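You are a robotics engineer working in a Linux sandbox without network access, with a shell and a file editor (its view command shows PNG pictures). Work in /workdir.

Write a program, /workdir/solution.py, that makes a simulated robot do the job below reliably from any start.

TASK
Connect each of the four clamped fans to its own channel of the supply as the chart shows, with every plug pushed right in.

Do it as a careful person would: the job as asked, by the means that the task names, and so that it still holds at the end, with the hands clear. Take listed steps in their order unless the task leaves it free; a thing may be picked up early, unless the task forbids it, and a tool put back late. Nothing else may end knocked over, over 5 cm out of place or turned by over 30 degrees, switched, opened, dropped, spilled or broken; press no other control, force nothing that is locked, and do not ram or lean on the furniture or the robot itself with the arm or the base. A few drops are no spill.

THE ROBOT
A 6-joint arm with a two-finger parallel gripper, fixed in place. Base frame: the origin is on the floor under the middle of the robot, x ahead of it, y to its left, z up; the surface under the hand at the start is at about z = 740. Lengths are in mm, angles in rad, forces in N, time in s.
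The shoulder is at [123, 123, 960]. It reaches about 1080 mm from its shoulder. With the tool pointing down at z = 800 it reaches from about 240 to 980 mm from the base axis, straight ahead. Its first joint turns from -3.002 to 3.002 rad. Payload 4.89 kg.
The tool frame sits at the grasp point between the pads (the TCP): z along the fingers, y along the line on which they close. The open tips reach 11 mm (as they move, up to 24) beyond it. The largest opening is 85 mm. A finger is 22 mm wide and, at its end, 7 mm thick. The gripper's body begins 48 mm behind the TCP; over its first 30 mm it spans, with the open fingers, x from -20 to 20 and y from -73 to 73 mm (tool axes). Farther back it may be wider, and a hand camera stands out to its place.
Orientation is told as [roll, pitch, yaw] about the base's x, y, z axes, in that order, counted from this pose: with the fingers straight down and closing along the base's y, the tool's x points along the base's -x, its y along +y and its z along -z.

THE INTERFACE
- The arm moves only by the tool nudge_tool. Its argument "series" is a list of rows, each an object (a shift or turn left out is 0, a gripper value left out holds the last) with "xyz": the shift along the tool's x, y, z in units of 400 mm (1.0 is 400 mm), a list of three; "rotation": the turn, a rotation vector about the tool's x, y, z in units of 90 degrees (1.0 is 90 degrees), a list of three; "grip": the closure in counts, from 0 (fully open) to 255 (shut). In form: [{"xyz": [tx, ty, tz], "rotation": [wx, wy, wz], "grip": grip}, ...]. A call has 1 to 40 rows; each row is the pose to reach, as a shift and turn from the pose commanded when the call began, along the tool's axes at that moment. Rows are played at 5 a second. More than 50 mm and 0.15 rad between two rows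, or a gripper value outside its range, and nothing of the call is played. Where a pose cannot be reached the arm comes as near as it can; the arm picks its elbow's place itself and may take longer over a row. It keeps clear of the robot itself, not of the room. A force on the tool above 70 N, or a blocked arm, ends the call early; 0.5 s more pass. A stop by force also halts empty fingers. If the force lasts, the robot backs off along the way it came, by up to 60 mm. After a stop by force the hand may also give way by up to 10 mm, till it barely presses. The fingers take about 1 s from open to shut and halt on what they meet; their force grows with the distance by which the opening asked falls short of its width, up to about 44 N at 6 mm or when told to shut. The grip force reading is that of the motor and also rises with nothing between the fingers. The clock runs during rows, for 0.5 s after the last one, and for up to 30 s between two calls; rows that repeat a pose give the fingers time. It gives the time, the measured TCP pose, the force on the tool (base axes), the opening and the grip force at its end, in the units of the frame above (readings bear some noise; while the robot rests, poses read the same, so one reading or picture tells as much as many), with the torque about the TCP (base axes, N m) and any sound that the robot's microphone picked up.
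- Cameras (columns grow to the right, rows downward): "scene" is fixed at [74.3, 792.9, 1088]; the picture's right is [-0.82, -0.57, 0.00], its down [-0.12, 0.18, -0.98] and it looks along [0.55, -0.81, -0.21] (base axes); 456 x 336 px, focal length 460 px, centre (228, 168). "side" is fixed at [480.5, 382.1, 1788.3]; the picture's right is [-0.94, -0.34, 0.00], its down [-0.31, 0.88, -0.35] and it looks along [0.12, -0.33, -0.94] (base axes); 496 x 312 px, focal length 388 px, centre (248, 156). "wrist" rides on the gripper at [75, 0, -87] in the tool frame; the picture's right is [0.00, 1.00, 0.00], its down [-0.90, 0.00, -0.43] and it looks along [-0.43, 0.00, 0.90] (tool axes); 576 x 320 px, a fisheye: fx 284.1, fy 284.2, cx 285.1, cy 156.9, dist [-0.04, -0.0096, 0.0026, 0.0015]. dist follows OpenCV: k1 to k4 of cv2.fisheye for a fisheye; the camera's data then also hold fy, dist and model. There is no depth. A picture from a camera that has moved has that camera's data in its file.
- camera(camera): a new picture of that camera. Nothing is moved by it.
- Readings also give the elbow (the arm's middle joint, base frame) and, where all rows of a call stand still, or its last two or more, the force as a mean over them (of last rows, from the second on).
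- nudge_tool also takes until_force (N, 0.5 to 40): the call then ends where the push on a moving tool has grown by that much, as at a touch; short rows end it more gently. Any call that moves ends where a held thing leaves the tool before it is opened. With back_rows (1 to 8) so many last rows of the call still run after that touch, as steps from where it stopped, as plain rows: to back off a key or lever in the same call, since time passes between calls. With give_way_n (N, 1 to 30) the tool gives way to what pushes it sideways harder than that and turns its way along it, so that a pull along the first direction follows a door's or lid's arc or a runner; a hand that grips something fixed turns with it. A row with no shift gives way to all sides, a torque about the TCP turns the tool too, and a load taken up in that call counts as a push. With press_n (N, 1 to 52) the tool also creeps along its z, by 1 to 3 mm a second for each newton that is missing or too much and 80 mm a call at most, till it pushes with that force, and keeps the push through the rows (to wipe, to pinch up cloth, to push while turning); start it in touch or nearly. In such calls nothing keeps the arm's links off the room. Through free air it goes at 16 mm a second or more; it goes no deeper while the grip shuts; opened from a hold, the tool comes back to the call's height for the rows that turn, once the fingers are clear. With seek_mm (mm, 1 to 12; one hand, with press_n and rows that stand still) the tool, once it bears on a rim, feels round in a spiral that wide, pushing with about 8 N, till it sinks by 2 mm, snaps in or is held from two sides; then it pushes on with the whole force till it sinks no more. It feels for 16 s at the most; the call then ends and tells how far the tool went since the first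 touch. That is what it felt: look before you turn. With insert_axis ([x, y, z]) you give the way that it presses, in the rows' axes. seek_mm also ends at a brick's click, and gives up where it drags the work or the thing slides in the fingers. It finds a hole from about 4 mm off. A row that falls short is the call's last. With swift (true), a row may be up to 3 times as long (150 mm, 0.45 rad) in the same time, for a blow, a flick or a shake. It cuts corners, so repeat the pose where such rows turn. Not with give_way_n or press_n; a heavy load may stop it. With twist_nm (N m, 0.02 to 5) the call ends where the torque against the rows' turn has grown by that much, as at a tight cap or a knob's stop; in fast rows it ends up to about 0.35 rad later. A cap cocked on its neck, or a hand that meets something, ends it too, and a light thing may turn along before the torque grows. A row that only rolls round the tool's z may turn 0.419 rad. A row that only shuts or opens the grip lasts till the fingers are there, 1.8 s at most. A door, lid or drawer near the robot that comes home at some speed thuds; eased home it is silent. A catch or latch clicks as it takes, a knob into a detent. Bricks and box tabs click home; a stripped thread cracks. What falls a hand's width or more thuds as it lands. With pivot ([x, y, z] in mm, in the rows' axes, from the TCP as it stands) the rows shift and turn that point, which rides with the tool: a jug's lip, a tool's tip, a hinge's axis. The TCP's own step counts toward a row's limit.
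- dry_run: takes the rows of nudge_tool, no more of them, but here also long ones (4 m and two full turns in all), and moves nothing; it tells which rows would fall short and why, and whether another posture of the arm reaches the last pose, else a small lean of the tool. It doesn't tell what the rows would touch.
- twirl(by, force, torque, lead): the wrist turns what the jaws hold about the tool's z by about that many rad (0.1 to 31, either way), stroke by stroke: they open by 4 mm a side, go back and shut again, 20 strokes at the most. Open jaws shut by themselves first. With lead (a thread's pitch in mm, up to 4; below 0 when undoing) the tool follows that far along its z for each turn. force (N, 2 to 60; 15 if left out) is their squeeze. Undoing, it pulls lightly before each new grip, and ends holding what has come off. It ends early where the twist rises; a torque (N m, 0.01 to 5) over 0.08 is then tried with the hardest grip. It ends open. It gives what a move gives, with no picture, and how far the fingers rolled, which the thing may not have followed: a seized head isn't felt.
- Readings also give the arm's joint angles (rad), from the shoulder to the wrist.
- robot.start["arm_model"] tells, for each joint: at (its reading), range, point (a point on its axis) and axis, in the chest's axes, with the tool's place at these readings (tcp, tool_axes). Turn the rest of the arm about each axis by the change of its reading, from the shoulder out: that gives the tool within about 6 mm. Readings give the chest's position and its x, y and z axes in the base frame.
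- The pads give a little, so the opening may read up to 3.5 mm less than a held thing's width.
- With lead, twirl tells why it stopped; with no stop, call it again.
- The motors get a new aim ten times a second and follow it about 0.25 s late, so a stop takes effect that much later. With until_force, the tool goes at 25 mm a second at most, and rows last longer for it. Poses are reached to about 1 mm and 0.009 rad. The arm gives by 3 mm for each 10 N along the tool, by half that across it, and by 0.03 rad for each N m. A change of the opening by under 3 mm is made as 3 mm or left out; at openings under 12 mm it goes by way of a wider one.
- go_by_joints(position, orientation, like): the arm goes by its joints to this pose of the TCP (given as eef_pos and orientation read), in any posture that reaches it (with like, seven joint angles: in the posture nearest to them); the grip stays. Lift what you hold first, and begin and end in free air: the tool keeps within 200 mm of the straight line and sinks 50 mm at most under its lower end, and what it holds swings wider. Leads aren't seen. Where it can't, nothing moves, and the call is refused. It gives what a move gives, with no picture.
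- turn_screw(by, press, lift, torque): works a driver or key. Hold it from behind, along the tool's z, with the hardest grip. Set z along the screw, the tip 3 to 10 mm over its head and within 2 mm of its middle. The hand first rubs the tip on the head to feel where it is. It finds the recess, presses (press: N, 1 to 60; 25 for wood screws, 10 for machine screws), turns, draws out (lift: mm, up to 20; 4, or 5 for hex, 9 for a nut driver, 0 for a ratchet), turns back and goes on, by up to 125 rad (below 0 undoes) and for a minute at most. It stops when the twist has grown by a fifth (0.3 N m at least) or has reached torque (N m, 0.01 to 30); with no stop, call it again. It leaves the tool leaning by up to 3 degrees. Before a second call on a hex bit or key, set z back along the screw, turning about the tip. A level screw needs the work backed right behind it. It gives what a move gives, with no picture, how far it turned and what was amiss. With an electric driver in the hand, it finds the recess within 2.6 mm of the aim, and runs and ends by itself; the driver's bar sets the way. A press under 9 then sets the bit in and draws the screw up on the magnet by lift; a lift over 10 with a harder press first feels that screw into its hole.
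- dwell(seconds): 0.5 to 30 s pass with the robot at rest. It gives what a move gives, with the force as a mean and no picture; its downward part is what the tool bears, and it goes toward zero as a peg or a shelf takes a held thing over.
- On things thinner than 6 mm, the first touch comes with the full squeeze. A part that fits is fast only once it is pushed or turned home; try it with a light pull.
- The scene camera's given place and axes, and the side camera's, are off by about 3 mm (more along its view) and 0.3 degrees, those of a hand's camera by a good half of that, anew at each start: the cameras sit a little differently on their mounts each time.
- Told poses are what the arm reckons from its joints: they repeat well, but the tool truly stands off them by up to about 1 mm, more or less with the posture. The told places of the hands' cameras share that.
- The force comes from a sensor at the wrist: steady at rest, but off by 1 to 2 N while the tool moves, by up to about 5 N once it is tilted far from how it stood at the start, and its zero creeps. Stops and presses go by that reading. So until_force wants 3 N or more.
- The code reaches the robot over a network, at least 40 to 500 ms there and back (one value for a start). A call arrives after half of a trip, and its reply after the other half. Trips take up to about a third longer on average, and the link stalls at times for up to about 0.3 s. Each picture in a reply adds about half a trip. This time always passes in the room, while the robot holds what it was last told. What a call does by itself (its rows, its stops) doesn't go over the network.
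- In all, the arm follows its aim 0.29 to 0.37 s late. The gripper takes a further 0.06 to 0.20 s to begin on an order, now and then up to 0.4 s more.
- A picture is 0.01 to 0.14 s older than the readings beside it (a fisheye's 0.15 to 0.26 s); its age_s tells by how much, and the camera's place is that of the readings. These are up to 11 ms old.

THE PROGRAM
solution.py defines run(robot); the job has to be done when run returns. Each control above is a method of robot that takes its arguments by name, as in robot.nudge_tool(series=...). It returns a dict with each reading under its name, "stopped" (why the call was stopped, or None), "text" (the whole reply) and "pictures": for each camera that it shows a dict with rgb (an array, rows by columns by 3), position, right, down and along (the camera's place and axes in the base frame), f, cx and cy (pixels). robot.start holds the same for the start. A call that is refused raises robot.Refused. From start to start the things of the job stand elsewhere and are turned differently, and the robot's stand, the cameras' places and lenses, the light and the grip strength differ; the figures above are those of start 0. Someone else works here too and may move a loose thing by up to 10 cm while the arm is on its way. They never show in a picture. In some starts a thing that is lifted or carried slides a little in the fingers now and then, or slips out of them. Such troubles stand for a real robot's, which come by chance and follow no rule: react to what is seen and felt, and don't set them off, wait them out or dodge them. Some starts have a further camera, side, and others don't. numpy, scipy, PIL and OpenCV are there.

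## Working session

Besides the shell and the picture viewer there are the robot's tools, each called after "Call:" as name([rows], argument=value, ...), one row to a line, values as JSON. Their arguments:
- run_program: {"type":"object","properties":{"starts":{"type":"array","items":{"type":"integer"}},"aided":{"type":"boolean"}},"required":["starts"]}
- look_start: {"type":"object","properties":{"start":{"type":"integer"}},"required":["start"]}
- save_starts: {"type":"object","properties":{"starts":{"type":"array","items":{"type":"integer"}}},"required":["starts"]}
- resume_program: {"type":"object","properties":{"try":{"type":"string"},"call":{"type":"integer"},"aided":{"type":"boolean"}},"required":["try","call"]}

Start 0 reads:
t: 0.0
eef_pos: [613.4, -134.6, 1047.7]
orientation: [0.0, 0.0, -0.002]
force: [0.0, 0.0, 0.0]
wrist_torque: [0.0, 0.0, 0.0]
finger_gap: 85.2
grasp_force: 0.2
joint angles: [-0.476, 0.169, 0.0, 1.63, 1.801, 1.571, -0.475]
elbow: [126.8, -27.0, 1379.0]
chest position: [0.1, 0.1, 959.9]
chest axes: [[1.0, 0.0, 0.0], [0.0, 1.0, 0.0], [0.0, 0.0, 1.0]]
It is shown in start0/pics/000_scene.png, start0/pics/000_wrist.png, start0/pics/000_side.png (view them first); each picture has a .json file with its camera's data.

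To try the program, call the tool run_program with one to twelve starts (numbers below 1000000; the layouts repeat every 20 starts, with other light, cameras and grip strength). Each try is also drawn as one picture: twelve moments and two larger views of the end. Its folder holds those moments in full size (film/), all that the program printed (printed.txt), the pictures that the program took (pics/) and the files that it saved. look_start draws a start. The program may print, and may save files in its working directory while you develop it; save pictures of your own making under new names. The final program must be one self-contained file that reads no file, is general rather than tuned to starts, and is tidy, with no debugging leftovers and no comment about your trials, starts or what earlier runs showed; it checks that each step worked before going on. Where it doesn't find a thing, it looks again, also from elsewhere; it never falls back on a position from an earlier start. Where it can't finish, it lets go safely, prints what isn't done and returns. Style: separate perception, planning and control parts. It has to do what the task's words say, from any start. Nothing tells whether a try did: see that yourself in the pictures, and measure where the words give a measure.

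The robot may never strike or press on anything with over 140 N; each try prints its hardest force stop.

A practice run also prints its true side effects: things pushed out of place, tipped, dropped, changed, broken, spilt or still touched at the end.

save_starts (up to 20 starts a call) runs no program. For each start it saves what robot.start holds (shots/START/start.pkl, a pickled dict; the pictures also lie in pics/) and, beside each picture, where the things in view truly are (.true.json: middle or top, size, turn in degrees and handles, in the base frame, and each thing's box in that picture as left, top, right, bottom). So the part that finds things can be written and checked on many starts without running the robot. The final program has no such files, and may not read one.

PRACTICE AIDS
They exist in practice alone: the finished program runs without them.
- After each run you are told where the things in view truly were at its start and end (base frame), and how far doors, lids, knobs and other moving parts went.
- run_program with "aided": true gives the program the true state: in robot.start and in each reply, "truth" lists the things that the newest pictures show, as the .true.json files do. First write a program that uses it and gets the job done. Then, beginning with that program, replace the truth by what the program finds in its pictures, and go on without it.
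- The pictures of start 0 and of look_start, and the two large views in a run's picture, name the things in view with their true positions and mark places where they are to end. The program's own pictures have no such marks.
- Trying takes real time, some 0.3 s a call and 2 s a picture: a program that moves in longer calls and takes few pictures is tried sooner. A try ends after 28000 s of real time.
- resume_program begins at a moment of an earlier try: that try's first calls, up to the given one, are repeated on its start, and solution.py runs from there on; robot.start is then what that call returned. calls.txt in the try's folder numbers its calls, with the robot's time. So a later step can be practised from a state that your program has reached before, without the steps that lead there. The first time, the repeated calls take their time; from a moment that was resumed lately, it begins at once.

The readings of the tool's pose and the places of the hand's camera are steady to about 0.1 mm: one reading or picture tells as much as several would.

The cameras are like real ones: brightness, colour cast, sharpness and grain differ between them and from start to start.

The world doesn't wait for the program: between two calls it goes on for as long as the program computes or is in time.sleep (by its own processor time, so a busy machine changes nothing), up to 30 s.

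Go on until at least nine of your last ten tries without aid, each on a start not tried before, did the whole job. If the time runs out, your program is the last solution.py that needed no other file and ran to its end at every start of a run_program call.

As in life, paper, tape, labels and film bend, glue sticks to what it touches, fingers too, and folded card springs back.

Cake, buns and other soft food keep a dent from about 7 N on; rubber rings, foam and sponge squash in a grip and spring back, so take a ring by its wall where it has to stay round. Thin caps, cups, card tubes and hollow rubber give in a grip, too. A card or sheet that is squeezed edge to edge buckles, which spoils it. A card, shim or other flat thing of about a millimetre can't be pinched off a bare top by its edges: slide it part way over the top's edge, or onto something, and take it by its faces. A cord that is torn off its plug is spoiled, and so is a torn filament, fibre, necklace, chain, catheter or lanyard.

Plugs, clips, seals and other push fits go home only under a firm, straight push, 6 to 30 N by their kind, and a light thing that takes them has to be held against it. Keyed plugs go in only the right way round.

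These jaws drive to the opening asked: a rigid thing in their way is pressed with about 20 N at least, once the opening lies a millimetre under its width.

```bash
cd /workdir; ls -laR . | head -50; cat start0/pics/*.json; nproc; python3 -c "import sys, numpy, scipy, cv2; print(sys.version, numpy.__version__, scipy.__version__, cv2.__version__)"
```

```text
.:
total 16
drwxr-xr-x  4 agent agent 4096 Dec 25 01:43 .
drwxr-xr-x 22 root  root  4096 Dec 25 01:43 ..
drwxr-xr-x  2 agent agent 4096 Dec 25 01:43 pics
drwxr-xr-x  3 agent agent 4096 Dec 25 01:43 start0

./pics:
total 8
drwxr-xr-x 2 agent agent 4096 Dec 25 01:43 .
drwxr-xr-x 4 agent agent 4096 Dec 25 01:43 ..

./start0:
total 12
drwxr-xr-x 3 agent agent 4096 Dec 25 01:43 .
drwxr-xr-x 4 agent agent 4096 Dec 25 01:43 ..
drwxr-xr-x 2 agent agent 4096 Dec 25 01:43 pics

./start0/pics:
total 816
drwxr-xr-x 2 agent agent   4096 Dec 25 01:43 .
drwxr-xr-x 3 agent agent   4096 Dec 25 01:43 ..
-rw-r--r-- 1 agent agent    196 Jan  1  1970 000_scene.json
-rw-r--r-- 1 agent agent 262947 Jan  1  1970 000_scene.png
-rw-r--r-- 1 agent agent    195 Jan  1  1970 000_side.json
-rw-r--r-- 1 agent agent 264167 Jan  1  1970 000_side.png
-rw-r--r-- 1 agent agent    271 Jan  1  1970 000_wrist.json
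-rw-r--r-- 1 agent agent 279194 Jan  1  1970 000_wrist.png
{"position": [74.3, 792.9, 1088.0], "right": [-0.8245, -0.5659, 0.0], "down": [-0.1214, 0.1769, -0.9767], "along": [0.5527, -0.8053, -0.2145], "f": 460.5, "cx": 228.0, "cy": 168.0, "age_s": 0.044}{"position": [480.5, 382.1, 1788.3], "right": [-0.942, -0.3357, 0.0], "down": [-0.3145, 0.8826, -0.3494], "along": [0.1173, -0.3291, -0.937], "f": 388.2, "cx": 248.0, "cy": 156.0, "age_s": 0.032}{"position": [538.9, -134.2, 1134.5], "right": [0.0024, 1.0, -0.0016], "down": [0.9027, -0.0015, 0.4304], "along": [0.4304, -0.0025, -0.9027], "f": 284.1, "cx": 285.1, "cy": 156.9, "fy": 284.2, "dist": [-0.04, -0.0096, 0.0026, 0.0015], "model": "fisheye", "age_s": 0.232}2
3.13.15 (main, Aug  5 2026, 12:25:43) [GCC 15.3.0] 2.3.5 1.16.1 4.12.0
```

View /workdir/start0/pics/000_scene.png

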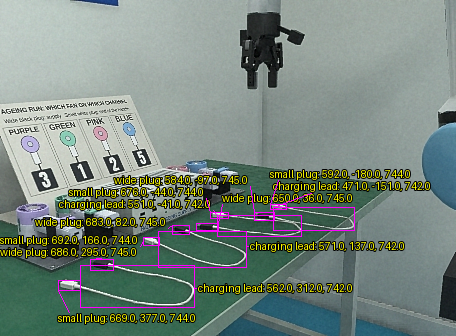

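View /workdir/start0/pics/000_wrist.png

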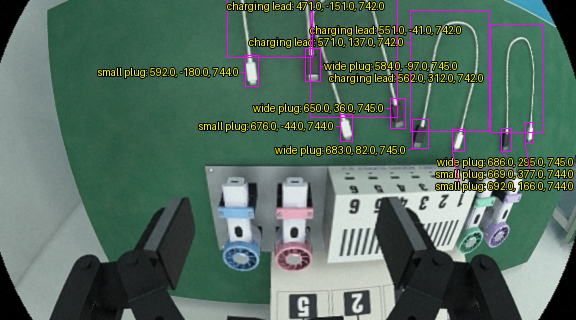

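View /workdir/start0/pics/000_side.png

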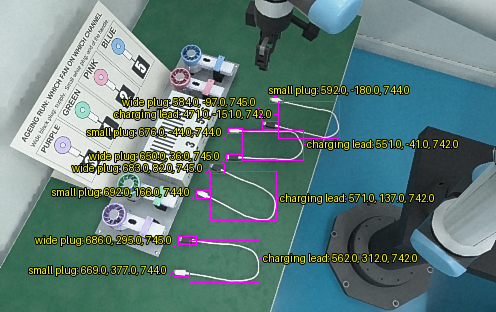

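Call:
save_starts(starts=[0,1,2,3,4,5,6,7,8,9,10,11,12,13,14,15,16,17,18,19])

```text
shots/0: start.pkl, pics/000_scene.true.json, pics/000_wrist.true.json, pics/000_side.true.json
shots/1: start.pkl, pics/000_scene.true.json, pics/000_wrist.true.json, pics/000_side.true.json
shots/2: start.pkl, pics/000_scene.true.json, pics/000_wrist.true.json, pics/000_side.true.json
shots/3: start.pkl, pics/000_scene.true.json, pics/000_wrist.true.json, pics/000_side.true.json
shots/4: start.pkl, pics/000_scene.true.json, pics/000_wrist.true.json, pics/000_side.true.json
shots/5: start.pkl, pics/000_scene.true.json, pics/000_wrist.true.json, pics/000_side.true.json
shots/6: start.pkl, pics/000_scene.true.json, pics/000_wrist.true.json, pics/000_side.true.json
shots/7: start.pkl, pics/000_scene.true.json, pics/000_wrist.true.json, pics/000_side.true.json
shots/8: start.pkl, pics/000_scene.true.json, pics/000_wrist.true.json, pics/000_side.true.json
shots/9: start.pkl, pics/000_scene.true.json, pics/000_wrist.true.json, pics/000_side.true.json
shots/10: start.pkl, pics/000_scene.true.json, pics/000_wrist.true.json, pics/000_side.true.json
shots/11: start.pkl, pics/000_scene.true.json, pics/000_wrist.true.json, pics/000_side.true.json
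shots/12: start.pkl, pics/000_scene.true.json, pics/000_wrist.true.json, pics/000_side.true.json
shots/13: start.pkl, pics/000_scene.true.json, pics/000_wrist.true.json, pics/000_side.true.json
shots/14: start.pkl, pics/000_scene.true.json, pics/000_wrist.true.json, pics/000_side.true.json
shots/15: start.pkl, pics/000_scene.true.json, pics/000_wrist.true.json, pics/000_side.true.json
shots/16: start.pkl, pics/000_scene.true.json, pics/000_wrist.true.json, pics/000_side.true.json
shots/17: start.pkl, pics/000_scene.true.json, pics/000_wrist.true.json, pics/000_side.true.json
shots/18: start.pkl, pics/000_scene.true.json, pics/000_wrist.true.json, pics/000_side.true.json
shots/19: start.pkl, pics/000_scene.true.json, pics/000_wrist.true.json, pics/000_side.true.json
```

```bash
cd /workdir; ls -la shots/0 shots/0/pics; cat shots/0/pics/000_side.true.json; echo; python3 -c "
import pickle
d=pickle.load(open('shots/0/start.pkl','rb'))
for k,v in d.items():
    if k=='pictures':
        for c,p in v.items():
            print(c,{a:(b if a!='rgb' else b.shape) for a,b in p.items()})
    else: print(k,v)
"
```

```text
shots/0:
total 1460
drwxr-xr-x  3 agent agent    4096 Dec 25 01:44 .
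drwxr-xr-x 22 agent agent    4096 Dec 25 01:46 ..
drwxr-xr-x  2 agent agent    4096 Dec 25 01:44 pics
-rw-r--r--  1 agent agent 1480005 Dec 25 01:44 start.pkl

shots/0/pics:
total 816
drwxr-xr-x 2 agent agent   4096 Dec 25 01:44 .
drwxr-xr-x 3 agent agent   4096 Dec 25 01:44 ..
-rw-r--r-- 1 agent agent    196 Jan  1  1970 000_scene.json
-rw-r--r-- 1 agent agent 262606 Jan  1  1970 000_scene.png
-rw-r--r-- 1 agent agent   2216 Jan  1  1970 000_scene.true.json
-rw-r--r-- 1 agent agent    195 Jan  1  1970 000_side.json
-rw-r--r-- 1 agent agent 258405 Jan  1  1970 000_side.png
-rw-r--r-- 1 agent agent   2219 Jan  1  1970 000_side.true.json
-rw-r--r-- 1 agent agent    271 Jan  1  1970 000_wrist.json
-rw-r--r-- 1 agent agent 271425 Jan  1  1970 000_wrist.png
-rw-r--r-- 1 agent agent   2212 Jan  1  1970 000_wrist.true.json
{"time_s": 0.0, "things": [{"name": "charging lead", "centre": [562.0, 312.0, 742.0], "corners": [[665.0, 291.0, 745.0], [650.0, 373.0, 744.0], [487.0, 325.0, 742.0], [506.0, 268.0, 742.0]], "top_z": 745.0, "box": [189, 240, 259, 282]}, {"name": "wide plug", "centre": [686.0, 295.0, 745.0], "size": [17.0, 11.0, 47.0], "yaw": -78.0, "tilt": 90, "foot_top_z": [740.0, 751.0], "box": [178, 236, 196, 244]}, {"name": "small plug", "centre": [669.0, 377.0, 744.0], "size": [13.0, 9.0, 42.0], "yaw": -78.0, "tilt": 90, "foot_top_z": [740.0, 749.0], "box": [173, 269, 189, 276]}, {"name": "charging lead", "centre": [571.0, 137.0, 742.0], "corners": [[673.0, 168.0, 744.0], [503.0, 172.0, 742.0], [503.0, 112.0, 742.0], [662.0, 85.0, 745.0]], "top_z": 745.0, "box": [210, 171, 276, 220]}, {"name": "wide plug", "centre": [683.0, 82.0, 745.0], "size": [17.0, 11.0, 47.0], "yaw": -96.0, "tilt": 90, "foot_top_z": [740.0, 751.0], "box": [209, 163, 224, 173]}, {"name": "small plug",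 "centre": [692.0, 166.0, 744.0], "size": [13.0, 9.0, 42.0], "yaw": -96.0, "tilt": 90, "foot_top_z": [740.0, 749.0], "box": [196, 190, 210, 198]}, {"name": "charging lead", "centre": [551.0, -41.0, 742.0], "corners": [[658.0, -50.0, 744.0], [630.0, 29.0, 745.0], [477.0, -35.0, 742.0], [505.0, -94.0, 742.0]], "top_z": 745.0, "box": [242, 130, 303, 160]}, {"name": "wide plug", "centre": [650.0, 36.0, 745.0], "size": [17.0, 11.0, 47.0], "yaw": -72.0, "tilt": 90, "foot_top_z": [740.0, 751.0], "box": [226, 154, 242, 161]}, {"name": "small plug", "centre": [676.0, -44.0, 744.0], "size": [13.0, 9.0, 42.0], "yaw": -72.0, "tilt": 90, "foot_top_z": [740.0, 749.0], "box": [228, 128, 242, 133]}, {"name": "charging lead", "centre": [471.0, -151.0, 742.0], "corners": [[573.0, -182.0, 744.0], [562.0, -99.0, 745.0], [400.0, -129.0, 741.0], [414.0, -193.0, 742.0]], "top_z": 745.0, "box": [278, 101, 339, 138]}, {"name": "wide plug", "centre": [584.0, -97.0, 745.0], "size": [17.0, 11.0, 47.0], "yaw": -84.0, "tilt": 90, "foot_top_z": [740.0, 751.0], "box": [262, 121, 278, 129]}, {"name": "small plug", "centre": [592.0, -180.0, 744.0], "size": [13.0, 9.0, 42.0], "yaw": -84.0, "tilt": 90, "foot_top_z": [740.0, 749.0], "box": [269, 97, 283, 103]}]}
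stopped None
text t: 0.0
eef_pos: [613.4, -134.6, 1047.7]
orientation: [0.0, 0.0, -0.002]
force: [0.0, 0.0, 0.0]
wrist_torque: [0.0, 0.0, 0.0]
finger_gap: 85.2
grasp_force: 0.2
joint angles: [-0.476, 0.169, 0.0, 1.63, 1.801, 1.571, -0.475]
elbow: [126.8, -27.0, 1379.0]
chest position: [0.1, 0.1, 959.9]
chest axes: [[1.0, 0.0, 0.0], [0.0, 1.0, 0.0], [0.0, 0.0, 1.0]]
t 0.0
eef_pos [613.4, -134.6, 1047.7]
orientation [0.0, 0.0, -0.002]
force [0.0, 0.0, 0.0]
wrist_torque [0.0, 0.0, 0.0]
finger_gap 85.2
grasp_force 0.2
joint angles [-0.476, 0.169, 0.0, 1.63, 1.801, 1.571, -0.475]
elbow [126.8, -27.0, 1379.0]
chest position [0.1, 0.1, 959.9]
chest axes [[1.0, 0.0, 0.0], [0.0, 1.0, 0.0], [0.0, 0.0, 1.0]]
scene {'position': array([  74.3,  792.9, 1088. ]), 'right': array([-0.8245, -0.5659,  0.    ]), 'down': array([-0.1214,  0.1769, -0.9767]), 'along': array([ 0.5527, -0.8053, -0.2145]), 'f': 460.5, 'cx': 228.0, 'cy': 168.0, 'age_s': 0.044, 'rgb': (336, 456, 3)}
wrist {'position': array([ 538.9, -134.2, 1134.5]), 'right': array([ 0.0024,  1.    , -0.0016]), 'down': array([ 0.9027, -0.0015,  0.4304]), 'along': array([ 0.4304, -0.0025, -0.9027]), 'f': 284.1, 'cx': 285.1, 'cy': 156.9, 'fy': 284.2, 'dist': array([-0.04  , -0.0096,  0.0026,  0.0015]), 'model': 'fisheye', 'age_s': 0.232, 'rgb': (320, 576, 3)}
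side {'position': array([ 480.5,  382.1, 1788.3]), 'right': array([-0.942 , -0.3357,  0.    ]), 'down': array([-0.3145,  0.8826, -0.3494]), 'along': array([ 0.1173, -0.3291, -0.937 ]), 'f': 388.2, 'cx': 248.0, 'cy': 156.0, 'age_s': 0.032, 'rgb': (312, 496, 3)}
arm_model {'at': [-0.47595, 0.16947, 0.0, 1.63101, 1.80118, 1.57132, -0.47473], 'range': [[-2.96706, 2.96706], [-1.65806, 1.95477], [0.0, 0.0], [0.03491, 2.86234], [-1.15192, 4.76475], [-2.96706, 2.96706], [-3.05433, 3.05433]], 'point': [[60.0, 0.0, 0.0], [123.2, 122.7, 0.0], [123.2, 122.7, 0.0], [126.9, -26.6, 418.9], [466.2, -201.5, 329.7], [524.4, -88.6, 329.7], [613.3, -134.5, 229.8]], 'axis': [[0.0, 0.0, 1.0], [0.4582, 0.8888, 0.0], [0.0, 0.0, 0.0], [0.4582, 0.8888, 0.0], [-0.4582, -0.8888, 0.0], [-0.8888, 0.4582, -0.0008], [0.0004, -0.0009, -1.0]], 'slides': [False, False, False, False, False, False, False], 'tcp': [613.4, -134.7, 87.7], 'tool_axes': [[-1.0, 0.0013, -0.0004], [0.0013, 1.0, -0.0009], [0.0004, -0.0009, -1.0]]}
```

```bash
cd /workdir; mkdir -p v; cat > mont.py <<'E'
import cv2, numpy as np, sys, os
def mont(files, cols, scale, out, labels=None):
    ims=[]
    for i,f in enumerate(files):
        im=cv2.imread(f) if isinstance(f,str) else f
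        if im is None: im=np.zeros((100,100,3),np.uint8)
        im=cv2.resize(im,None,fx=scale,fy=scale,interpolation=cv2.INTER_CUBIC)
        if labels: cv2.putText(im,str(labels[i]),(5,18),0,0.6,(0,255,255),2)
        ims.append(im)
    h=max(i.shape[0] for i in ims); w=max(i.shape[1] for i in ims)
    rows=(len(ims)+cols-1)//cols
    M=np.zeros((rows*h,cols*w,3),np.uint8)
    for k,im in enumerate(ims):
        r,c=divmod(k,cols); M[r*h:r*h+im.shape[0],c*w:c*w+im.shape[1]]=im
    cv2.imwrite(out,M)
if __name__=='__main__':
    mont(sys.argv[4:],int(sys.argv[2]),float(sys.argv[3]),sys.argv[1],[os.path.basename(f)[:-4] for f in sys.argv[4:]])
E
python3 -c "
from mont import *
mont([f'shots/{i}/pics/000_wrist.png' for i in range(10)],3,1.1,'v/w1.png',list(range(10)))
mont([f'shots/{i}/pics/000_wrist.png' for i in range(10,20)],3,1.1,'v/w2.png',list(range(10,20)))
mont([f'shots/{i}/pics/000_scene.png' for i in range(20)],5,0.85,'v/s1.png',list(range(20)))
mont([f'shots/0/pics/000_scene.png'],1,3,'v/a.png')
mont([f'shots/0/pics/000_wrist.png'],1,3,'v/b.png')
"
```

```text
(no output)
```

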